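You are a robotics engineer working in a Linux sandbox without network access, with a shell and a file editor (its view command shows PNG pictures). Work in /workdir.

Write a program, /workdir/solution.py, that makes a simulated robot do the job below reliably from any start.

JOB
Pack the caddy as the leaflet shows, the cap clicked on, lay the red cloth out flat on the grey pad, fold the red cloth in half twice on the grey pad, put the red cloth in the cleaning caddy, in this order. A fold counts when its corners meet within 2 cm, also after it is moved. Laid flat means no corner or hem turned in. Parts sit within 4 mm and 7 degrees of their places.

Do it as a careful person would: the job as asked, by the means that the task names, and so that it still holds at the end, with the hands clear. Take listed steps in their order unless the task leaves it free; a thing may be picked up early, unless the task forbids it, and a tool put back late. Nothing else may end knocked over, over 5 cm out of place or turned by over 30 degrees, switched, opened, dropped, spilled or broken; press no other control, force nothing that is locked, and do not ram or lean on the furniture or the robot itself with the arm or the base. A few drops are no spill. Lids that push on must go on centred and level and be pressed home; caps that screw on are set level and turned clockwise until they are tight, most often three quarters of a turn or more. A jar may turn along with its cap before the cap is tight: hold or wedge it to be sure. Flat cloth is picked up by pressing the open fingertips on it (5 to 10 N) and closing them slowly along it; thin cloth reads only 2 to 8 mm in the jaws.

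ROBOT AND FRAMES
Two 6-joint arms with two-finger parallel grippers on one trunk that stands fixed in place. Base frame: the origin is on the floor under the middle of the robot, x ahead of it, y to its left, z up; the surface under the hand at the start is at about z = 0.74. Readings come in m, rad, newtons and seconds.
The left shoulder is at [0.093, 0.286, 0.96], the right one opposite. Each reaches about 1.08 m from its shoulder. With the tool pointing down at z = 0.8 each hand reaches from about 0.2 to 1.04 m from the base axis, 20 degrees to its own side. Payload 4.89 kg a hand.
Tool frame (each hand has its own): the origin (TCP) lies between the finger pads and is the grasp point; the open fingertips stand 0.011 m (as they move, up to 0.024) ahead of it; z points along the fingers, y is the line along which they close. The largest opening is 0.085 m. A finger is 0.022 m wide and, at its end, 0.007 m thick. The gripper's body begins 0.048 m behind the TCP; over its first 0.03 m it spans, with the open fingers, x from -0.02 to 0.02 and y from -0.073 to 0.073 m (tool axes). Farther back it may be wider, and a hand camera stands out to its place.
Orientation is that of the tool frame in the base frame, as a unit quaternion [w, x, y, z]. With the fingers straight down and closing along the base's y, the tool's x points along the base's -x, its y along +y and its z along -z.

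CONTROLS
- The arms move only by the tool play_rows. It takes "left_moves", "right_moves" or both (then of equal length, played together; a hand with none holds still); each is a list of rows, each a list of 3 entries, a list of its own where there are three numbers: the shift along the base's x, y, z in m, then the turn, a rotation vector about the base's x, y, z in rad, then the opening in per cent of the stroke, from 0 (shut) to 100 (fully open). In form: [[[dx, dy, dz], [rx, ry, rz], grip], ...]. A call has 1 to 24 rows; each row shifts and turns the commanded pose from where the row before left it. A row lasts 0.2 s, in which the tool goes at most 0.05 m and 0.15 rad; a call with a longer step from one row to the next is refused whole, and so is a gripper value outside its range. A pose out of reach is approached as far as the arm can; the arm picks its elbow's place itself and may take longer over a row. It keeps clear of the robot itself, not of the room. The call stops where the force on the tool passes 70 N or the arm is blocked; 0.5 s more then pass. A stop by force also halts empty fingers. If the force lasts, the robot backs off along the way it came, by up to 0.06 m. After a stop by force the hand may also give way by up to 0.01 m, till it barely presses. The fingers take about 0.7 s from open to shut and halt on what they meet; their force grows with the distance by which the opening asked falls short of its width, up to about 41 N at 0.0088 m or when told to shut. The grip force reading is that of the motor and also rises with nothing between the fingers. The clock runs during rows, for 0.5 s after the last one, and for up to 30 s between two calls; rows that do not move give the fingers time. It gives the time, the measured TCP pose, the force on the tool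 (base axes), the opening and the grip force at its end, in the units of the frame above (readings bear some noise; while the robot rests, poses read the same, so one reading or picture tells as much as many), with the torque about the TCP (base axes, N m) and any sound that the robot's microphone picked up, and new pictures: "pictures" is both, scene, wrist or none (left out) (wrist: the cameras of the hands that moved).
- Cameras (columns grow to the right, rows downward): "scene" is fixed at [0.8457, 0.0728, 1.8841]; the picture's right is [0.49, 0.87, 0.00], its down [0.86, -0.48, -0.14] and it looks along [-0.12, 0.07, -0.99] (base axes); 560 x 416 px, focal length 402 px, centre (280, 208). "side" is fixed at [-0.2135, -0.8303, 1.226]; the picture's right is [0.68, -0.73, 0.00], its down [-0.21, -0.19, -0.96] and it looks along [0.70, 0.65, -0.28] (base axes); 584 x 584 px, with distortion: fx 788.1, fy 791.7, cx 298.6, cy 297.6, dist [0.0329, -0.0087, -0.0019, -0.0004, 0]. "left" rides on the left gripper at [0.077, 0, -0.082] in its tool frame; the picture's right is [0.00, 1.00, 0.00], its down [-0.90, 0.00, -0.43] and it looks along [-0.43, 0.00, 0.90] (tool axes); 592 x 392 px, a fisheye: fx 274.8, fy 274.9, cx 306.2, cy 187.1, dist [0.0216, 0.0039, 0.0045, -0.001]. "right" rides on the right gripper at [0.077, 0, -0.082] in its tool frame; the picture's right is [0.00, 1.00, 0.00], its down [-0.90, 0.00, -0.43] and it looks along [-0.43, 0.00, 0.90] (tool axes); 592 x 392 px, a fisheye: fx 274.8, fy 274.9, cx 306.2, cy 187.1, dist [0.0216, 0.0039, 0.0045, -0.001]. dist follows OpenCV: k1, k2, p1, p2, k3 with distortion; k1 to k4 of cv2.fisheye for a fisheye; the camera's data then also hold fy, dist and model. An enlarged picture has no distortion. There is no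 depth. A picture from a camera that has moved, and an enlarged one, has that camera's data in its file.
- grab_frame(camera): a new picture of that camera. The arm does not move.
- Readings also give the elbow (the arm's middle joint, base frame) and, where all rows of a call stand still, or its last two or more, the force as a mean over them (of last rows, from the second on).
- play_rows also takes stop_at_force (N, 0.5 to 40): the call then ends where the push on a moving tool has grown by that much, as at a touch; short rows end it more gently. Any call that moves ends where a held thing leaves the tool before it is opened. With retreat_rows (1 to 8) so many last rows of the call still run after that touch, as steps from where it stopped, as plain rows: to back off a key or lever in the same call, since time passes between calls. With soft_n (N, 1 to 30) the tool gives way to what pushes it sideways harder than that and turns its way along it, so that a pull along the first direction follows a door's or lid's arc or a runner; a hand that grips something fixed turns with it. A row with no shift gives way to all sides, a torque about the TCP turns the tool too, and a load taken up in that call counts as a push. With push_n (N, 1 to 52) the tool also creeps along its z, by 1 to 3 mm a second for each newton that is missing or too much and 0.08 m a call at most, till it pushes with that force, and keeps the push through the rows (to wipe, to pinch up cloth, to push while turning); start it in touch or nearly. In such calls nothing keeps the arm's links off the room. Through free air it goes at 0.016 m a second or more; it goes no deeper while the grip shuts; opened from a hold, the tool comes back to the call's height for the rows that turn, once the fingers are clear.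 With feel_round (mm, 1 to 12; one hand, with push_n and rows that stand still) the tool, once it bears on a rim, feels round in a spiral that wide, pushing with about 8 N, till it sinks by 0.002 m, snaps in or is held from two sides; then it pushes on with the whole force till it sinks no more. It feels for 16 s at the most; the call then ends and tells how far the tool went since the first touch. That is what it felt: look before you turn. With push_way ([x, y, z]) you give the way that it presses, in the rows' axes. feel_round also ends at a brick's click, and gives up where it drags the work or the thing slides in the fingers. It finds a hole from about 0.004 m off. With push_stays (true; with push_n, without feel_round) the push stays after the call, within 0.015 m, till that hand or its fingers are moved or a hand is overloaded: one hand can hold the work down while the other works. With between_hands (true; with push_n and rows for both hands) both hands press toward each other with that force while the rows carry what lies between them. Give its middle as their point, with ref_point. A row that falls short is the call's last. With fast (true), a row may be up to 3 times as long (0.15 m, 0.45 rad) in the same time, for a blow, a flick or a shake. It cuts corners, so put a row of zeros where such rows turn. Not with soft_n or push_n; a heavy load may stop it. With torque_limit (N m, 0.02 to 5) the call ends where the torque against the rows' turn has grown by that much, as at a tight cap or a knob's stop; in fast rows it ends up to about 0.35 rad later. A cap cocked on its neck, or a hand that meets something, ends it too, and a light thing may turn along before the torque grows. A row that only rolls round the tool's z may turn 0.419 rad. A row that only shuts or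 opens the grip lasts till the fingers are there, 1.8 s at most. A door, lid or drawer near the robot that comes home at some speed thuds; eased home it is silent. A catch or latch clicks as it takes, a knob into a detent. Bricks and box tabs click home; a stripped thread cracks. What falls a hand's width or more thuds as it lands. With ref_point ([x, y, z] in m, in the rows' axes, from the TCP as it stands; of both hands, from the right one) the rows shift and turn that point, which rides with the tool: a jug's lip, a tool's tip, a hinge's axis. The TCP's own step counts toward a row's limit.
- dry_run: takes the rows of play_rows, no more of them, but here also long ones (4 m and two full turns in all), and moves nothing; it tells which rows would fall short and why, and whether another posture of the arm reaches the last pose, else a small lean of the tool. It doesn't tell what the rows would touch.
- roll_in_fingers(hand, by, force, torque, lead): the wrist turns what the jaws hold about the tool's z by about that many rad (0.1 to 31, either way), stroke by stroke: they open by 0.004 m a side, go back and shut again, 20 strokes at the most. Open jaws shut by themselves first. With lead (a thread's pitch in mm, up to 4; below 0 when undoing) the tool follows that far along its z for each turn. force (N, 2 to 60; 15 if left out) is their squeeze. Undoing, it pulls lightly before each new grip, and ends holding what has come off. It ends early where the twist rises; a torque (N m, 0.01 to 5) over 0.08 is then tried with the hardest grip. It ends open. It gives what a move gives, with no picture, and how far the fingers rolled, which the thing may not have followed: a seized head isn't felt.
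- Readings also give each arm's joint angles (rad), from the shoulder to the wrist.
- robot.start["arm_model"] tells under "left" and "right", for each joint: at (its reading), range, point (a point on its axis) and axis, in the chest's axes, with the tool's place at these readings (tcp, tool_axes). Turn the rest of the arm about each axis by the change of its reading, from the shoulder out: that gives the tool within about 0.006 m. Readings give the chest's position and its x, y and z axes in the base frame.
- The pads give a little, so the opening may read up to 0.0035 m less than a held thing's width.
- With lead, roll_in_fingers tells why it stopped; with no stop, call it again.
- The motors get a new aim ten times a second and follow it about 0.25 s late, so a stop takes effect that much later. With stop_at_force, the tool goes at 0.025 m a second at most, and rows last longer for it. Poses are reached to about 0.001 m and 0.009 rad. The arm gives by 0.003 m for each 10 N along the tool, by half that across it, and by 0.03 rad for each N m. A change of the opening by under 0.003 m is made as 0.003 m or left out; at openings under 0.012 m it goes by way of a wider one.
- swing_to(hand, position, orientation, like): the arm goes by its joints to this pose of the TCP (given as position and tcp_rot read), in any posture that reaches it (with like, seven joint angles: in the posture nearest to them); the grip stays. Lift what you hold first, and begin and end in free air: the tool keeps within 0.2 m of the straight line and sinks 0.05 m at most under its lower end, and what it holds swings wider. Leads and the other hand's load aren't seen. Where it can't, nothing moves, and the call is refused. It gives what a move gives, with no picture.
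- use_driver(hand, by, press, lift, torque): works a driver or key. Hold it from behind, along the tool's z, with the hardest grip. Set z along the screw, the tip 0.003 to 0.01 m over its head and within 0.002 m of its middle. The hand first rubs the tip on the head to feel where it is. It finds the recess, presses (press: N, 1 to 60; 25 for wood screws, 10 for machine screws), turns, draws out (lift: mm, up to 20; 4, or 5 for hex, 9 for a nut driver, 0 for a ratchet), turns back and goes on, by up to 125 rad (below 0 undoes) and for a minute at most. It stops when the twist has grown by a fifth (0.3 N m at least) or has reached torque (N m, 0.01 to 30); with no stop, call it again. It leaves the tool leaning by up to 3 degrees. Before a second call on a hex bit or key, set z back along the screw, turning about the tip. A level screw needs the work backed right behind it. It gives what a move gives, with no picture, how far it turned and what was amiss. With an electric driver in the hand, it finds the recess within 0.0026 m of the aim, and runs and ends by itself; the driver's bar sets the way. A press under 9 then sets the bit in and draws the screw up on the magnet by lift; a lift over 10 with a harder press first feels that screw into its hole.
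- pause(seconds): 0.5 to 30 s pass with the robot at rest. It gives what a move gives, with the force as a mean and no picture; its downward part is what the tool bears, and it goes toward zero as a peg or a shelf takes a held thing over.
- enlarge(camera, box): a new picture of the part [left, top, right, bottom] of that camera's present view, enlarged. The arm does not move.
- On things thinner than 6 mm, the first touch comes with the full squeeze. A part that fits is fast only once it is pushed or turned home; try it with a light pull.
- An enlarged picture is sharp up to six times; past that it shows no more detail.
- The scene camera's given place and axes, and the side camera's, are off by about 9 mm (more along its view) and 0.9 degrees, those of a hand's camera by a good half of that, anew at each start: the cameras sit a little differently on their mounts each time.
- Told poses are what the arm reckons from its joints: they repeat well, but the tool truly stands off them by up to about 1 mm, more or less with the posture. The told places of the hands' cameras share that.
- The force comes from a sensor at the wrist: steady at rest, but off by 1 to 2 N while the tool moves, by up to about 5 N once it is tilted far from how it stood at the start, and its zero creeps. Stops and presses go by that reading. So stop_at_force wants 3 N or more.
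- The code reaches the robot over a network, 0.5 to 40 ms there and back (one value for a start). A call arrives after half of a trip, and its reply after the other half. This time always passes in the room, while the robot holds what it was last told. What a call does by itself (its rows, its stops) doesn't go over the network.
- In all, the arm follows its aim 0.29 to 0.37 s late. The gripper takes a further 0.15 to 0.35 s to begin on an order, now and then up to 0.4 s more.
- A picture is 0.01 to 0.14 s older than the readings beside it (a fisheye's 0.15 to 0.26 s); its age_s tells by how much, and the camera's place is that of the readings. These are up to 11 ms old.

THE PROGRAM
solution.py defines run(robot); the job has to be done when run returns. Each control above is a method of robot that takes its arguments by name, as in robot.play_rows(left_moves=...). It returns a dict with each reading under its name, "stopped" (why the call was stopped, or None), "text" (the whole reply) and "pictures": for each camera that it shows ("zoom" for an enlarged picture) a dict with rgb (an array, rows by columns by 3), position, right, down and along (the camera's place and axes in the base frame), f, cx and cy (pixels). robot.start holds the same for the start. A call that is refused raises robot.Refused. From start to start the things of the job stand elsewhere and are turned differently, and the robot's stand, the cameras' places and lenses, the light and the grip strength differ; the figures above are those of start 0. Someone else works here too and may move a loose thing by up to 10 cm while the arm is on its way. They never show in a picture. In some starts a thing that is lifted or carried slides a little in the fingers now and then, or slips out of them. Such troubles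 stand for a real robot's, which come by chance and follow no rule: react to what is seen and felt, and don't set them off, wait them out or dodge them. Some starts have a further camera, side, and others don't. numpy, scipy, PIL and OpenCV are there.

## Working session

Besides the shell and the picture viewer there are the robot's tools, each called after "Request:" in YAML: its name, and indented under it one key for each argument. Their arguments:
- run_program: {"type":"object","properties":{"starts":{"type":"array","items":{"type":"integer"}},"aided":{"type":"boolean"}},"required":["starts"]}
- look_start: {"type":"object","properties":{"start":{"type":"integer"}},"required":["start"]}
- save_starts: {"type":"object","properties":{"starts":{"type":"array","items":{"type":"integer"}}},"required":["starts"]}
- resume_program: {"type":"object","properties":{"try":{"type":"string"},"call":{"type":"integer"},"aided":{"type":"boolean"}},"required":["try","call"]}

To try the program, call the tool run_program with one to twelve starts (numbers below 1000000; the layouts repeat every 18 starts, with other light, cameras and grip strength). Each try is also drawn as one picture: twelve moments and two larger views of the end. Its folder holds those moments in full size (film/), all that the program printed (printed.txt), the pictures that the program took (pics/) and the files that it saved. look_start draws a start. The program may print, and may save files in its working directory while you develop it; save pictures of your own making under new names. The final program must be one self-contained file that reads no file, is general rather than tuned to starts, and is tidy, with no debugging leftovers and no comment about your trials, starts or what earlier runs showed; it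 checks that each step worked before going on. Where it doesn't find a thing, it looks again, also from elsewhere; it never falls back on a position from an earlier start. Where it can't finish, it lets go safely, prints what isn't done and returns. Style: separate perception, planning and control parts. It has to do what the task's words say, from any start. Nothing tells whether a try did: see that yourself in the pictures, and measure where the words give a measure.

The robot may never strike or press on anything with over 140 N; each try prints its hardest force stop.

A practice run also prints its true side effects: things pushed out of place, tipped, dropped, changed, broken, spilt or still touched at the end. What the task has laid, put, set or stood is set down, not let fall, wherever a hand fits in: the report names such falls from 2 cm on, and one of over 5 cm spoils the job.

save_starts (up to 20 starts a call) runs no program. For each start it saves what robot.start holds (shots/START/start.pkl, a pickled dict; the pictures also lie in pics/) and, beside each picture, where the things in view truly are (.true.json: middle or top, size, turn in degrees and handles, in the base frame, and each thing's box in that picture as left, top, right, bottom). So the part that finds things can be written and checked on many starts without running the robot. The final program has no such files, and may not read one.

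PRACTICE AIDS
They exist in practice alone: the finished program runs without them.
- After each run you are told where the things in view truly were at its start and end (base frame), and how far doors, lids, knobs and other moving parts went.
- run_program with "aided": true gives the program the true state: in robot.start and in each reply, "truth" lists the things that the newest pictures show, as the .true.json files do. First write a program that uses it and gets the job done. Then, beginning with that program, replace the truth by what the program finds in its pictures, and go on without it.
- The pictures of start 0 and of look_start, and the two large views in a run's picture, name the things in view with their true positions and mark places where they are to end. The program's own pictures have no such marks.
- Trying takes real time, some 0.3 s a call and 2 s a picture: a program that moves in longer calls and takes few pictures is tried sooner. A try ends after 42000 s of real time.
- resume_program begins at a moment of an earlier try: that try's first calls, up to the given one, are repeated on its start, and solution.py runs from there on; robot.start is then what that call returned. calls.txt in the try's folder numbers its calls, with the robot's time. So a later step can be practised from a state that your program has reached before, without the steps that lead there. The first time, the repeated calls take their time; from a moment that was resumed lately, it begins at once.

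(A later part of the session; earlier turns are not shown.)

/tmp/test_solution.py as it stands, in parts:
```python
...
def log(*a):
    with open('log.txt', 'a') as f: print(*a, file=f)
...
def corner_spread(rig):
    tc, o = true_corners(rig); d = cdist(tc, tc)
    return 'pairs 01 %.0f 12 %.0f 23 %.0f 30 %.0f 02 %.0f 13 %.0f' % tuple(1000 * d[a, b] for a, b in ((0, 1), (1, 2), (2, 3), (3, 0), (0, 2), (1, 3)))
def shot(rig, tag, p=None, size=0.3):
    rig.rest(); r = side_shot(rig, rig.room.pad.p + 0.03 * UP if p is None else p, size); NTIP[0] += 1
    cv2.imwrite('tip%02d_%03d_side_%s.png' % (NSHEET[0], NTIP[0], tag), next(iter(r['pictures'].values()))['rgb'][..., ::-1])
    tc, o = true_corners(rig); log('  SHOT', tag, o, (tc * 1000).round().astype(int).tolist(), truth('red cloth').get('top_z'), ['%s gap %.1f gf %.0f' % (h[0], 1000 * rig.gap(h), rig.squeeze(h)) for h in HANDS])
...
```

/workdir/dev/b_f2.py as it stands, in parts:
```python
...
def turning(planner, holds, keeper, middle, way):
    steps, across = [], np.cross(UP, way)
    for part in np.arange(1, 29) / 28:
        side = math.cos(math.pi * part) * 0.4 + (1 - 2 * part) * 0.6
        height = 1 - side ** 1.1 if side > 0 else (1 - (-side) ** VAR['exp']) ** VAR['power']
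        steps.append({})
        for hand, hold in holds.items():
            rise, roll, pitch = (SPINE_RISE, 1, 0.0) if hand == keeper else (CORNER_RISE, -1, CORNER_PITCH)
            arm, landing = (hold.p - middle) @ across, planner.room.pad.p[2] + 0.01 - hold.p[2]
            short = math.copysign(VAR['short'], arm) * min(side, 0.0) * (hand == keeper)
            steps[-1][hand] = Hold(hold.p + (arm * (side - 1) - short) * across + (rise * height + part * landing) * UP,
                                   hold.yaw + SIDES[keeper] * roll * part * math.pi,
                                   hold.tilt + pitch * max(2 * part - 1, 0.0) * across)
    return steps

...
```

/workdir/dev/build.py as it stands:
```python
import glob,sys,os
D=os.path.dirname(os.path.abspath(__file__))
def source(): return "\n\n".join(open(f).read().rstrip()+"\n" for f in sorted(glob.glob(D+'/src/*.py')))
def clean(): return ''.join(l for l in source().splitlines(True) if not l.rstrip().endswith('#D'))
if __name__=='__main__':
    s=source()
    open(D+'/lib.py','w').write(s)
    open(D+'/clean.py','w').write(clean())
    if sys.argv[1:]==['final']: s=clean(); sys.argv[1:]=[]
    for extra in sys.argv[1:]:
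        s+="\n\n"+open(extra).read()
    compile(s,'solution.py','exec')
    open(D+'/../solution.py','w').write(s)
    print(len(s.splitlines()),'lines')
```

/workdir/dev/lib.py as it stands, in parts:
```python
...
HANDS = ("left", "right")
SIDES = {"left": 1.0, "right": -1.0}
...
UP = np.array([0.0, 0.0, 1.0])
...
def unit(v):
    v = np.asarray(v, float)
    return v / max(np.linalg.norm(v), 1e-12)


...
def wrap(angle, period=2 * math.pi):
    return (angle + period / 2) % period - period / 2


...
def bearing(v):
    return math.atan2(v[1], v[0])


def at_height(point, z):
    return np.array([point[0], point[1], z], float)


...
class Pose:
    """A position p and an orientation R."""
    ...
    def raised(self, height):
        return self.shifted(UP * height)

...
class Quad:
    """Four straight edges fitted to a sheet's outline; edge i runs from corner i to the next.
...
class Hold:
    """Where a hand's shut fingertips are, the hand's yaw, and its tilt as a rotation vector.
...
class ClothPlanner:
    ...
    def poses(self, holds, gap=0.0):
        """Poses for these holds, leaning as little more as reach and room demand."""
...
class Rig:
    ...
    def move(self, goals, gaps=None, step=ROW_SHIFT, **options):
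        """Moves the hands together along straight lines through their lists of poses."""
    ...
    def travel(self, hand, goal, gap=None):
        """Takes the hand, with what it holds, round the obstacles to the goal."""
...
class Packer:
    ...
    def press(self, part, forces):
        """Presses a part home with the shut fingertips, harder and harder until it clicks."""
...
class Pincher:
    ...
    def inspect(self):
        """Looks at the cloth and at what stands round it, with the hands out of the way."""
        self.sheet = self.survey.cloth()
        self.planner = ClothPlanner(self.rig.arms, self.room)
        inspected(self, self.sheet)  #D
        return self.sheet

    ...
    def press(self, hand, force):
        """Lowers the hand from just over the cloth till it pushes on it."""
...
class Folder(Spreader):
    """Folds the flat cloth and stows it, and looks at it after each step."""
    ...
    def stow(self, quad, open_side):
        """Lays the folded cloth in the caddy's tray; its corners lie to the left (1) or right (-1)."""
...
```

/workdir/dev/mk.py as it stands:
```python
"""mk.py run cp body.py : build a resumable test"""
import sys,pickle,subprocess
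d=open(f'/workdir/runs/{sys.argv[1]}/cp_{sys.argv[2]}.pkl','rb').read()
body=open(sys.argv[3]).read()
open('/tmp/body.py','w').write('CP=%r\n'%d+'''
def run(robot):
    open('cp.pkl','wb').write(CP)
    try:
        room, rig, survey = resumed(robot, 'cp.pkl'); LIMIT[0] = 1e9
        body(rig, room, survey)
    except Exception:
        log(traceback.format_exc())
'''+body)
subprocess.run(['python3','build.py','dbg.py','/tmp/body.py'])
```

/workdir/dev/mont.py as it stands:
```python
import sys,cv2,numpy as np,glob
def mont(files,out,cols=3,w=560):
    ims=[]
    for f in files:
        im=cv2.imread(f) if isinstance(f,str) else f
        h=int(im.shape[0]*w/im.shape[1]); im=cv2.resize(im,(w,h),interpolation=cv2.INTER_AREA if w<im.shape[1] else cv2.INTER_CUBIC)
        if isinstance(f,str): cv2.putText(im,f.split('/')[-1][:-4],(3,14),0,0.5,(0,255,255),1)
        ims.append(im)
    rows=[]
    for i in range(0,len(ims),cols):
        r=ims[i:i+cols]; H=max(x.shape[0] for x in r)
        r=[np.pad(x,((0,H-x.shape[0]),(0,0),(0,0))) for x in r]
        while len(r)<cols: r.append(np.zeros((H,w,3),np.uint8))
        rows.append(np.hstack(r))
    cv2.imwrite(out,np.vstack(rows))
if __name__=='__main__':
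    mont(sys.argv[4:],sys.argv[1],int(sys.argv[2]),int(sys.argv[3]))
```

View /workdir/v/a.png

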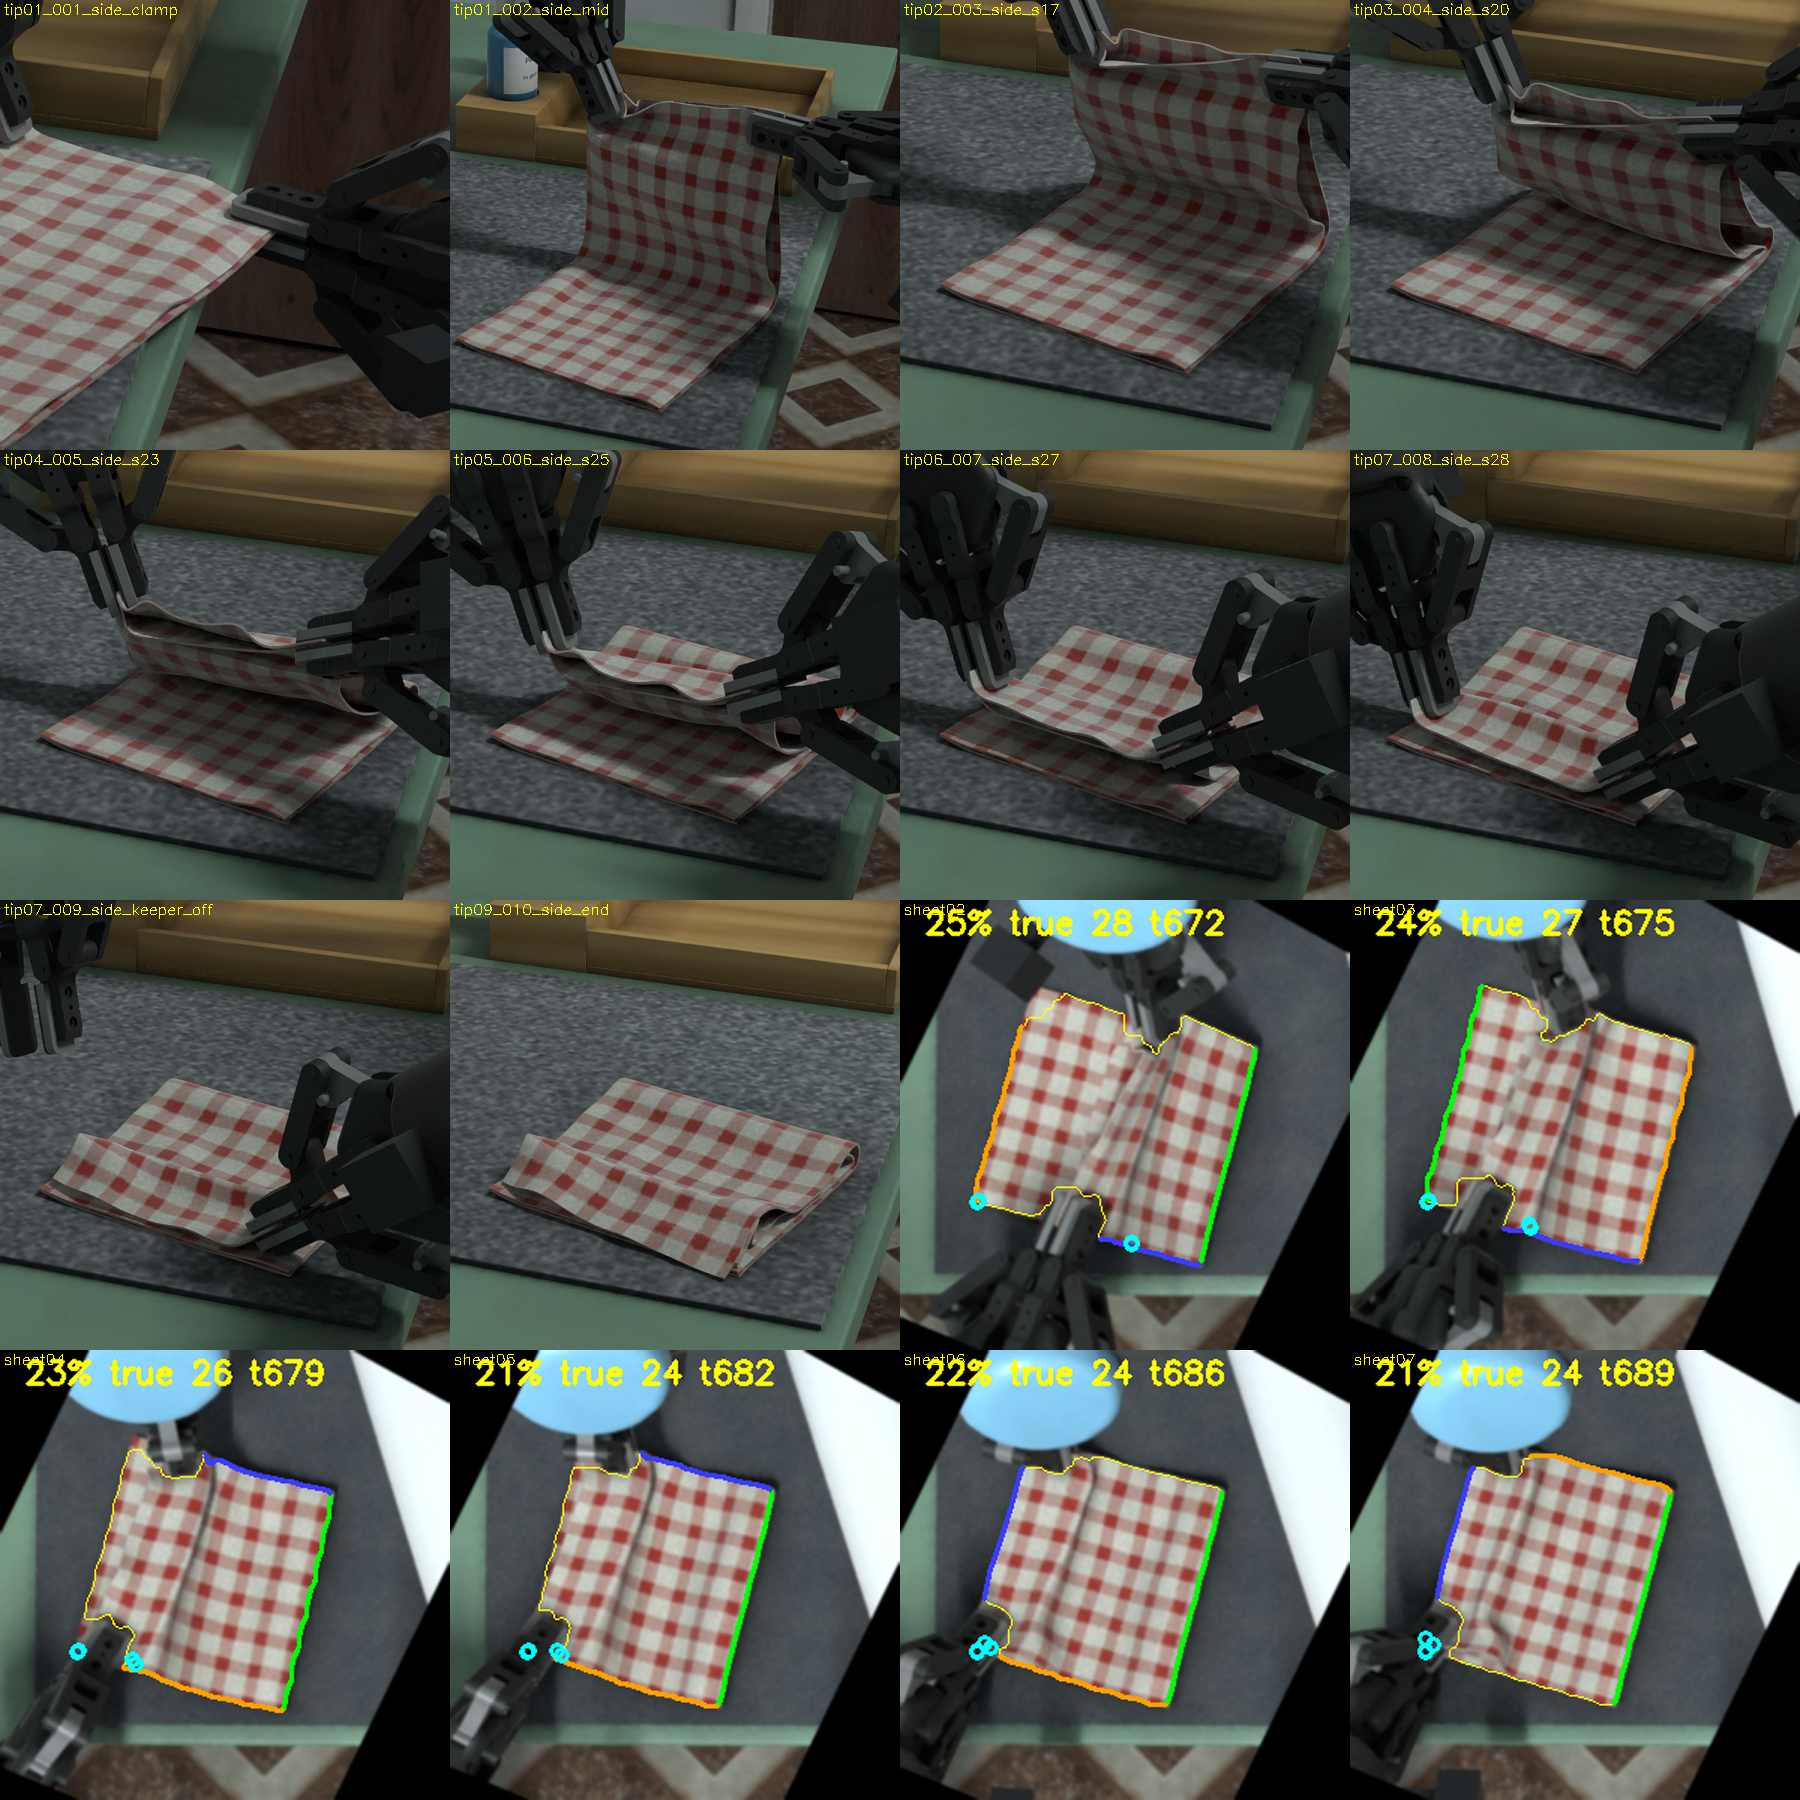

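```bash
cd /workdir/dev; sed -i '1s/.*/VAR = dict(exp=1.1, power=1.0, short=0.0, stops=(17, 20, 23, 25, 27, 28))/' b_f2.py; python3 mk.py 056_start121 off b_f2.py
```

```text
3538 lines
```

Request:
resume_program:
  try: "056_start121"
  call: 335
  aided: true

```text
start 121: the program ran to its end; ended at 710 s after 62 calls; force stops 0; side effects: none; picture: runs/061_start121/film.png
truly, at the start (base frame, m): mister bottle middle [0.846, 0.19, 0.803], turned -123.0 degrees; felt eraser middle [0.95, 0.264, 0.782], turned 72.0 degrees; dusting brush middle [0.652, 0.276, 0.748], turned 16.0 degrees; mister cap middle [0.962, 0.385, 0.756], turned 24.0 degrees; red cloth middle [0.777, 0.235, 0.761], its own corners [[0.769, 0.342, 0.743], [0.82, 0.262, 0.749], [0.714, 0.131, 0.745], [0.745, 0.286, 0.745]], 23% lying open; grey pad top [0.78, -0.035, 0.744], turned -90.0 degrees; cleaning caddy top [0.739, -0.345, 0.746], turned -90.0 degrees; cleaning caddy middle [0.77, -0.345, 0.761], turned -90.0 degrees
truly, at the end (base frame, m): mister bottle middle [0.875, -0.277, 0.811], turned -60.0 degrees; felt eraser middle [0.876, -0.348, 0.79], turned -90.0 degrees; dusting brush middle [0.875, -0.417, 0.816], turned 90.0 degrees; mister cap middle [0.875, -0.277, 0.864], turned 36.0 degrees; red cloth middle [0.699, 0.037, 0.75], its own corners [[0.649, 0.119, 0.745], [0.65, 0.118, 0.747], [0.649, 0.114, 0.751], [0.652, 0.121, 0.75]], 25% lying open; grey pad top [0.78, -0.035, 0.744], turned -90.0 degrees; cleaning caddy top [0.738, -0.345, 0.746], turned -90.0 degrees
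```

```bash
cd /workdir/dev; cat > s2.sh <<'EOF'
R=$(ls -d ../runs/* | tail -1); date; echo $R
grep -E "arms|crept|step|SHOT|FOLD|Trace|Error|Trouble" $R/log.txt | cut -c1-150; grep QUAD $R/log.txt | tail -1;  python3 mont.py ../v/a.png 5 360 $R/tip*.png
EOF
sh s2.sh
```

```text
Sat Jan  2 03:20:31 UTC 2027
../runs/061_start121
FOLD 1 pairs 01 3 12 296 23 2 30 295 02 295 13 296
  SHOT clamp 0.51 [[652, 115, 745], [654, 115, 747], [559, -166, 745], [560, -166, 744]] 0.762 ['l gap 2.4 gf 42', 'r gap 2.4 gf 42']
arms [np.float64(0.1284), np.float64(0.138)]
  SHOT mid 0.29 [[649, 114, 745], [651, 113, 747], [612, -25, 883], [612, -26, 886]] 0.886 ['l gap 2.4 gf 42', 'r gap 2.4 gf 42']
  crept [0.6542 0.1178 0.7456] [0.6513 0.1159 0.7456] 3.943003560380707
  step 17 widths [163, 162, 162, 162, 161]
  SHOT s17 0.29 [[649, 114, 745], [651, 113, 747], [623, 11, 861], [624, 11, 864]] 0.864 ['l gap 2.4 gf 42', 'r gap 2.4 gf 42']
  step 20 widths [148, 148, 147, 148, 148]
  SHOT s20 0.27 [[649, 114, 745], [651, 113, 747], [634, 45, 833], [636, 46, 836]] 0.836 ['l gap 2.4 gf 42', 'r gap 2.4 gf 42']
  step 23 widths [149, 147, 147, 148, 148]
  SHOT s23 0.27 [[649, 114, 745], [651, 113, 747], [642, 74, 806], [646, 77, 809]] 0.809 ['l gap 2.4 gf 42', 'r gap 2.4 gf 42']
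  step 25 widths [138, 138, 139, 140, 141]
  SHOT s25 0.25 [[649, 114, 745], [651, 113, 747], [648, 91, 789], [651, 94, 791]] 0.791 ['l gap 2.4 gf 42', 'r gap 2.4 gf 42']
  step 27 widths [134, 134, 134, 134, 134]
  SHOT s27 0.25 [[649, 114, 745], [651, 114, 747], [653, 104, 775], [657, 109, 776]] 0.776 ['l gap 2.4 gf 42', 'r gap 2.4 gf 42']
  step 28 widths [131, 132, 133, 134, 135]
  SHOT s28 0.25 [[651, 118, 745], [653, 117, 747], [656, 110, 770], [659, 115, 770]] 0.771 ['l gap 2.4 gf 42', 'r gap 2.4 gf 41']
  SHOT keeper_off 0.25 [[649, 119, 745], [650, 118, 747], [654, 111, 770], [658, 115, 769]] 0.771 ['l gap 2.4 gf 42', 'r gap 22.4 gf 0']
FOLD 2 pairs 01 2 12 6 23 8 30 6 02 8 13 5
  SHOT end 0.25 [[649, 119, 745], [650, 118, 747], [649, 114, 751], [652, 121, 750]] 0.765 ['l gap 22.4 gf 0', 'r gap 22.4 gf 0']
  QUAD [[754, -50], [792, 84], [652, 123], [610, -8]] len [139. 146. 137. 151.] blunt [2. 4. 1. 2.] ragged 4
```

View /workdir/v/a.png

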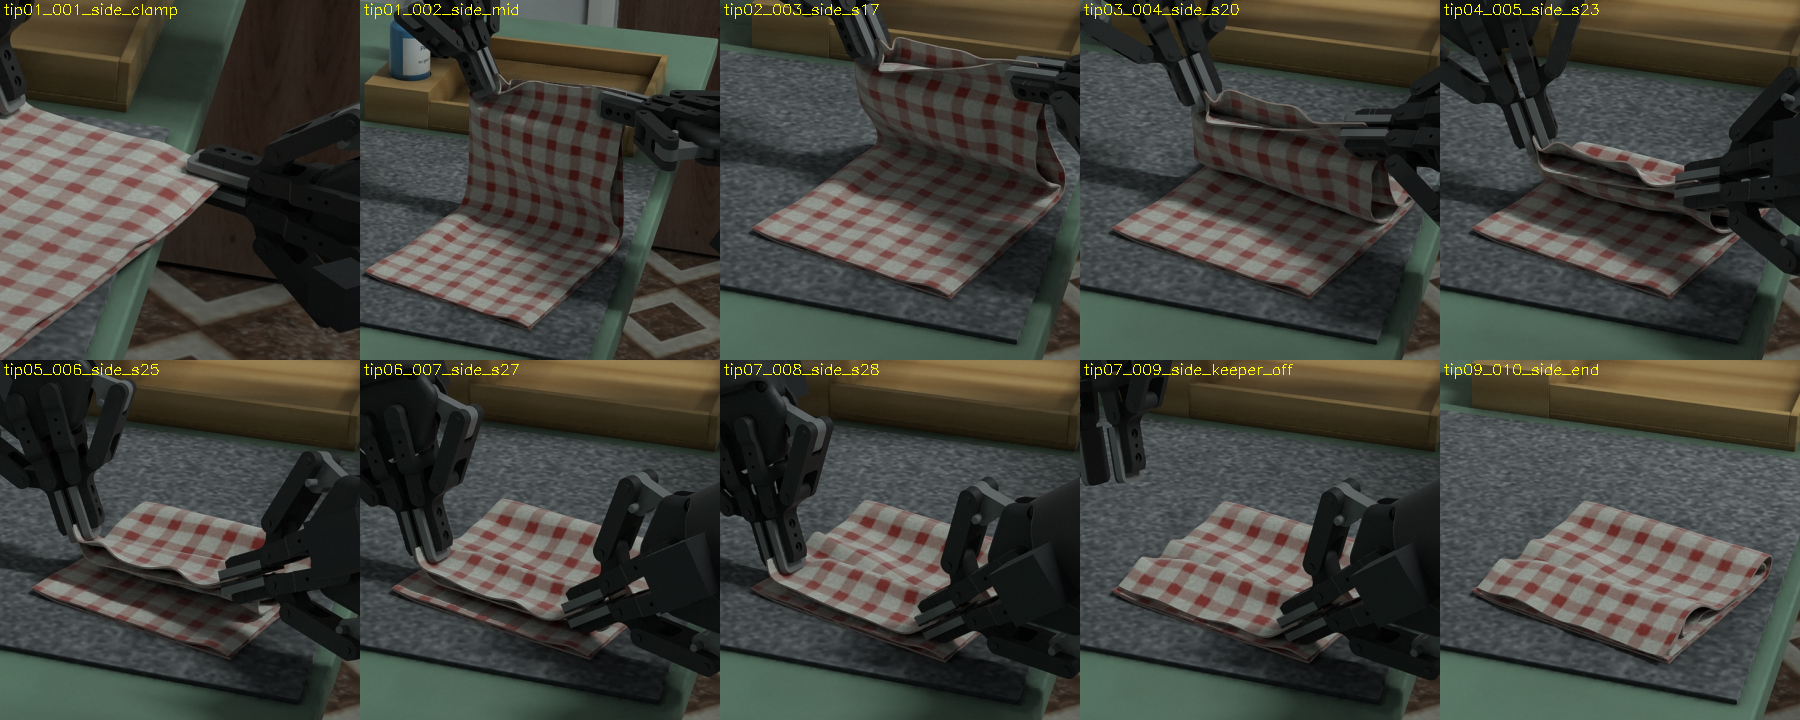

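```bash
cd /workdir/dev; cat > b_p2.py <<'EOF'
def pats(f, quad, open_side, runs=((0.118, 0.134), (0.1, 0.1), (0.07, 0.07), (0.04, 0.04), (0.014, 0.014)), along=0.062, gap=0.085, force=5.0):
    rig = f.rig
    near, far = quad.corners[[2, 1] if open_side > 0 else [3, 0]]
    across = -quad.outs[1 if open_side > 0 else 3]
    point = at_height(near + along * unit(far - near), f.room.pad.p[2] + 0.004)
    hand = HANDS[int(open_side > 0)]
    yaw = wrap(bearing(across) + math.pi)
    for i, (a, b) in enumerate(runs):
        high, low = (f.planner.poses({hand: Hold(point + r * across + z * UP, yaw)}, gap)[hand] for r, z in ((a, 0.022), (b, 0.003)))
        if not i: rig.travel(hand, high.raised(0.02), gap)
        rig.move({hand: [high, low]}, step=0.006)
        f.press(hand, force)
        shot(rig, 'pat%d' % i, quad.middle, 0.22)
        try: rig.move({hand: low.raised(0.024)})
        except Stopped: rig.move({hand: low.raised(0.024)})

def body(rig, room, survey):
    room.caddy = room.pad @ Pose([-0.01, -0.31, -0.004]); TIPS[0] = False
    f = Folder(rig, room, survey)
    keeper = HANDS[int(room.pad.p[1] < -0.02)]
    quad = Quad(f.inspect()); log('FOLD 2', corner_spread(rig)); shot(rig, 'over', quad.middle, 0.22)
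    pats(f, quad, -SIDES[keeper])
    quad = Quad(f.inspect()); log('FOLD 2', corner_spread(rig)); shot(rig, 'smoothed', quad.middle, 0.22)
    f.stow(quad, -SIDES[keeper])
EOF
python3 mk.py 056_start121 off b_p2.py; sed -i 's/grep -E "arms|crept|step|SHOT|FOLD|Trace|Error|Trouble"/grep -E "arms|crept|step|SHOT|FOLD|Trace|Error|Trouble|QUAD|STOWED|press |STOP"/; s/ grep QUAD $R.log.txt | tail -1;//' s2.sh
```

```text
3509 lines
```

Request:
resume_program:
  try: "056_start121"
  call: 353
  aided: true

```text
start 121: the program ran to its end; ended at 797 s after 82 calls; force stops 0; side effects: none; picture: runs/062_start121/film.png
truly, at the start (base frame, m): mister bottle middle [0.846, 0.19, 0.803], turned -123.0 degrees; felt eraser middle [0.95, 0.264, 0.782], turned 72.0 degrees; dusting brush middle [0.652, 0.276, 0.748], turned 16.0 degrees; mister cap middle [0.962, 0.385, 0.756], turned 24.0 degrees; red cloth middle [0.777, 0.235, 0.761], its own corners [[0.769, 0.342, 0.743], [0.82, 0.262, 0.749], [0.714, 0.131, 0.745], [0.745, 0.286, 0.745]], 23% lying open; grey pad top [0.78, -0.035, 0.744], turned -90.0 degrees; cleaning caddy top [0.739, -0.345, 0.746], turned -90.0 degrees; cleaning caddy middle [0.77, -0.345, 0.761], turned -90.0 degrees
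truly, at the end (base frame, m): mister bottle middle [0.875, -0.277, 0.811], turned -60.0 degrees; felt eraser middle [0.876, -0.348, 0.79], turned -90.0 degrees; dusting brush middle [0.875, -0.417, 0.816], turned 90.0 degrees; mister cap middle [0.875, -0.277, 0.864], turned 36.0 degrees; red cloth middle [0.736, -0.346, 0.754], its own corners [[0.686, -0.426, 0.747], [0.688, -0.428, 0.748], [0.693, -0.422, 0.751], [0.677, -0.421, 0.748]], 24% lying open; grey pad top [0.78, -0.035, 0.744], turned -90.0 degrees; cleaning caddy top [0.738, -0.345, 0.746], turned -90.0 degrees
```

```bash
cd /workdir/dev; sh s2.sh
```

```text
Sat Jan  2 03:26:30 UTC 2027
../runs/062_start121
  QUAD [[760, -47], [793, 89], [651, 122], [613, -12]] len [140. 146. 138. 151.] blunt [2. 6. 2. 3.] ragged 7
FOLD 2 pairs 01 2 12 4 23 6 30 9 02 6 13 8
  SHOT over 0.25 [[647, 114, 745], [648, 114, 747], [650, 116, 750], [652, 121, 747]] 0.767 ['l gap 22.4 gf 0', 'r gap 22.4 gf 0']
  press right F 4.8 off -30 z 0.7486
  SHOT pat0 0.25 [[647, 114, 745], [648, 114, 747], [651, 111, 750], [652, 117, 750]] 0.763 ['l gap 22.4 gf 0', 'r gap 85.7 gf 0']
  press right F 6.2 off 22 z 0.7477
  SHOT pat1 0.25 [[647, 114, 745], [648, 114, 747], [651, 111, 750], [652, 117, 750]] 0.763 ['l gap 22.4 gf 0', 'r gap 85.3 gf 0']
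  press right F 4.8 off 23 z 0.7481
  SHOT pat2 0.25 [[647, 114, 745], [648, 114, 747], [650, 110, 752], [651, 115, 751]] 0.764 ['l gap 22.4 gf 0', 'r gap 85.3 gf 1']
  press right F 4.2 off 37 z 0.7494
  SHOT pat3 0.26 [[647, 114, 745], [648, 114, 747], [648, 107, 748], [654, 119, 750]] 0.761 ['l gap 22.4 gf 0', 'r gap 85.3 gf 0']
  press right F 4.5 off 3 z 0.7488
  SHOT pat4 0.26 [[647, 114, 745], [649, 114, 746], [648, 107, 748], [654, 120, 749]] 0.761 ['l gap 22.4 gf 0', 'r gap 85.3 gf 0']
  QUAD [[757, -52], [797, 86], [650, 120], [613, -15]] len [145. 151. 140. 148.] blunt [2. 5. 4. 2.] ragged 3
FOLD 2 pairs 01 3 12 7 23 14 30 9 02 8 13 8
  SHOT smoothed 0.26 [[647, 114, 745], [649, 114, 747], [648, 107, 749], [654, 120, 747]] 0.761 ['l gap 22.4 gf 0', 'r gap 85.3 gf 0']
  press left F 3.1 off -36 z 0.7441
  SHOT shoved 0.25 [[570, 108, 725], [571, 108, 727], [567, 100, 735], [570, 114, 735]] 0.761 ['l gap 70.7 gf 0', 'r gap 85.3 gf 0']
  QUAD [[711, -26], [713, 120], [594, 116], [594, -25]] len [146. 119. 141. 117.] blunt [2. 5. 0. 0.] ragged 3
  SHOT clamp 0.25 [[567, 106, 735], [565, 107, 740], [565, 100, 744], [566, 113, 755]] 0.761 ['l gap 70.4 gf 0', 'r gap 4.8 gf 42']
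  SHOT ferry 0.08 [[689, -208, 913], [686, -201, 915], [690, -197, 912], [679, -182, 911]] 0.915 ['l gap 70.4 gf 0', 'r gap 4.8 gf 42']
  SHOT down 0.22 [[685, -417, 768], [683, -413, 773], [688, -408, 773], [674, -406, 772]] 0.777 ['l gap 70.4 gf 0', 'r gap 4.8 gf 42']
  QUAD [[798, -408], [810, -259], [655, -281], [678, -431]] len [149. 156. 152. 123.] blunt [ 7. 11.  2.  9.] ragged 8
  SHOT stowed 0.24 [[686, -426, 747], [688, -428, 748], [693, -422, 751], [677, -421, 748]] 0.773 ['l gap 70.4 gf 0', 'r gap 22.1 gf 0']
STOWED pairs 01 3 12 8 23 16 30 10 02 9 13 13
```

View /workdir/v/a.png

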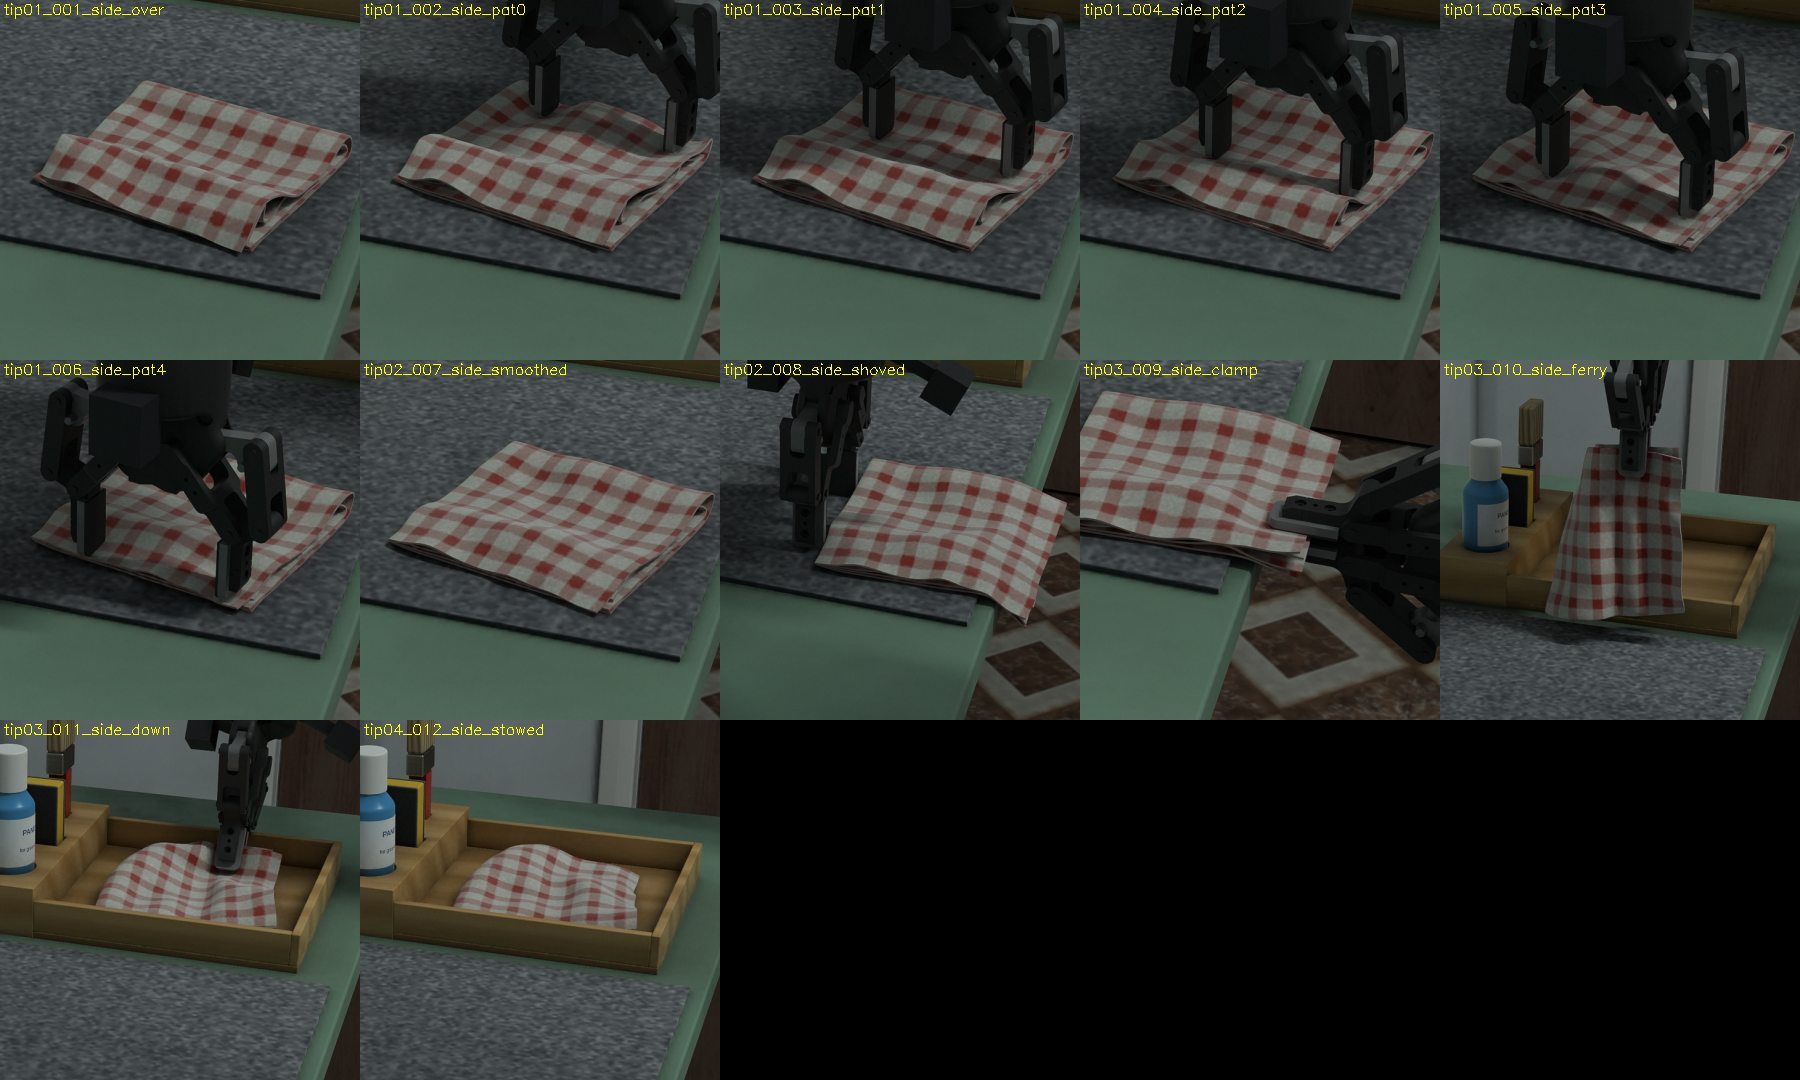

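```bash
cd /workdir/dev; sed -i '1s/.*/VAR = dict(exp=1.4, power=0.75, short=0.0, dwell=0.15, stops=(20, 23, 25, 27, 28))/' b_f2.py; sed -i 's/hold.yaw + SIDES\[keeper\] \* roll \* part \* math.pi,/hold.yaw + SIDES[keeper] * roll * (part + VAR["dwell"] * math.sin(2 * math.pi * part)) * math.pi,/' b_f2.py; grep -n dwell b_f2.py; python3 mk.py 056_start121 off b_f2.py
```

```text
1:VAR = dict(exp=1.4, power=0.75, short=0.0, dwell=0.15, stops=(20, 23, 25, 27, 28))
13:                                   hold.yaw + SIDES[keeper] * roll * (part + VAR["dwell"] * math.sin(2 * math.pi * part)) * math.pi,
3538 lines
```

Request:
resume_program:
  try: "056_start121"
  call: 335
  aided: true

```text
start 121: the program ran to its end; ended at 710 s after 57 calls; force stops 0; side effects: none; picture: runs/063_start121/film.png
truly, at the start (base frame, m): mister bottle middle [0.846, 0.19, 0.803], turned -123.0 degrees; felt eraser middle [0.95, 0.264, 0.782], turned 72.0 degrees; dusting brush middle [0.652, 0.276, 0.748], turned 16.0 degrees; mister cap middle [0.962, 0.385, 0.756], turned 24.0 degrees; red cloth middle [0.777, 0.235, 0.761], its own corners [[0.769, 0.342, 0.743], [0.82, 0.262, 0.749], [0.714, 0.131, 0.745], [0.745, 0.286, 0.745]], 23% lying open; grey pad top [0.78, -0.035, 0.744], turned -90.0 degrees; cleaning caddy top [0.739, -0.345, 0.746], turned -90.0 degrees; cleaning caddy middle [0.77, -0.345, 0.761], turned -90.0 degrees
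truly, at the end (base frame, m): mister bottle middle [0.875, -0.277, 0.811], turned -60.0 degrees; felt eraser middle [0.876, -0.348, 0.79], turned -90.0 degrees; dusting brush middle [0.875, -0.417, 0.816], turned 90.0 degrees; mister cap middle [0.875, -0.277, 0.864], turned 36.0 degrees; red cloth middle [0.701, 0.038, 0.749], its own corners [[0.647, 0.115, 0.745], [0.648, 0.114, 0.747], [0.649, 0.113, 0.75], [0.655, 0.125, 0.746]], 25% lying open; grey pad top [0.78, -0.035, 0.744], turned -90.0 degrees; cleaning caddy top [0.738, -0.345, 0.746], turned -90.0 degrees
```

```bash
cd /workdir/dev; sh s2.sh
```

```text
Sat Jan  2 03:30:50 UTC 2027
../runs/063_start121
  QUAD [[696, -210], [793, 71], [653, 119], [552, -164]] len [297. 148. 300. 151.] blunt [5. 0. 3. 0.] ragged 3
FOLD 1 pairs 01 3 12 296 23 2 30 295 02 295 13 296
  SHOT clamp 0.51 [[652, 115, 745], [654, 115, 747], [559, -166, 745], [560, -166, 744]] 0.762 ['l gap 2.4 gf 42', 'r gap 2.4 gf 41']
arms [np.float64(0.1284), np.float64(0.138)]
  SHOT mid 0.29 [[650, 114, 745], [651, 113, 747], [613, -25, 884], [613, -26, 887]] 0.887 ['l gap 2.4 gf 42', 'r gap 2.4 gf 42']
  crept [0.6542 0.1178 0.7456] [0.6518 0.1155 0.7456] 3.999926975864625
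  QUAD [[757, -64], [796, 78], [650, 117], [609, -27]] len [147. 151. 150. 153.] blunt [4. 0. 0. 2.] ragged 32
  step 20 widths [149, 148, 147, 148, 148]
  SHOT s20 0.27 [[650, 114, 745], [651, 113, 747], [635, 41, 856], [636, 40, 859]] 0.859 ['l gap 2.4 gf 42', 'r gap 2.4 gf 42']
  QUAD [[760, -49], [791, 79], [650, 116], [612, -12]] len [132. 147. 134. 152.] blunt [2. 0. 0. 3.] ragged 2
  step 23 widths [132, 132, 132, 132, 131]
  SHOT s23 0.24 [[650, 114, 745], [651, 113, 747], [644, 71, 830], [646, 71, 833]] 0.833 ['l gap 2.4 gf 42', 'r gap 2.4 gf 42']
  QUAD [[759, -49], [793, 79], [650, 116], [612, -12]] len [132. 147. 133. 152.] blunt [2. 0. 0. 3.] ragged 3
  step 25 widths [133, 132, 132, 132, 131]
  SHOT s25 0.24 [[650, 114, 745], [651, 113, 747], [651, 90, 810], [654, 92, 812]] 0.812 ['l gap 2.4 gf 42', 'r gap 2.4 gf 42']
  QUAD [[760, -49], [791, 76], [652, 123], [613, -12]] len [129. 146. 140. 151.] blunt [3. 0. 0. 2.] ragged 3
  step 27 widths [132, 132, 132, 132, 132]
  SHOT s27 0.24 [[650, 114, 745], [651, 113, 747], [654, 104, 786], [657, 108, 787]] 0.787 ['l gap 2.4 gf 42', 'r gap 2.4 gf 42']
  QUAD [[760, -49], [793, 81], [652, 120], [614, -12]] len [135. 147. 137. 151.] blunt [3. 0. 0. 2.] ragged 7
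  step 28 widths [132, 132, 132, 132, 132]
  SHOT s28 0.24 [[649, 114, 745], [651, 113, 747], [656, 110, 770], [659, 115, 770]] 0.77 ['l gap 2.4 gf 42', 'r gap 2.4 gf 42']
  SHOT keeper_off 0.24 [[647, 114, 746], [648, 114, 747], [654, 111, 769], [657, 115, 769]] 0.771 ['l gap 2.4 gf 42', 'r gap 22.4 gf 0']
  QUAD [[759, -48], [793, 85], [652, 126], [612, -11]] len [138. 147. 143. 151.] blunt [2. 5. 3. 2.] ragged 6
  QUAD [[759, -48], [793, 85], [652, 126], [612, -11]] len [138. 147. 143. 151.] blunt [2. 5. 3. 2.] ragged 6
FOLD 2 pairs 01 2 12 3 23 14 30 13 02 6 13 13
  SHOT end 0.25 [[647, 115, 745], [648, 114, 747], [649, 113, 750], [655, 125, 746]] 0.767 ['l gap 22.4 gf 0', 'r gap 22.4 gf 0']
```

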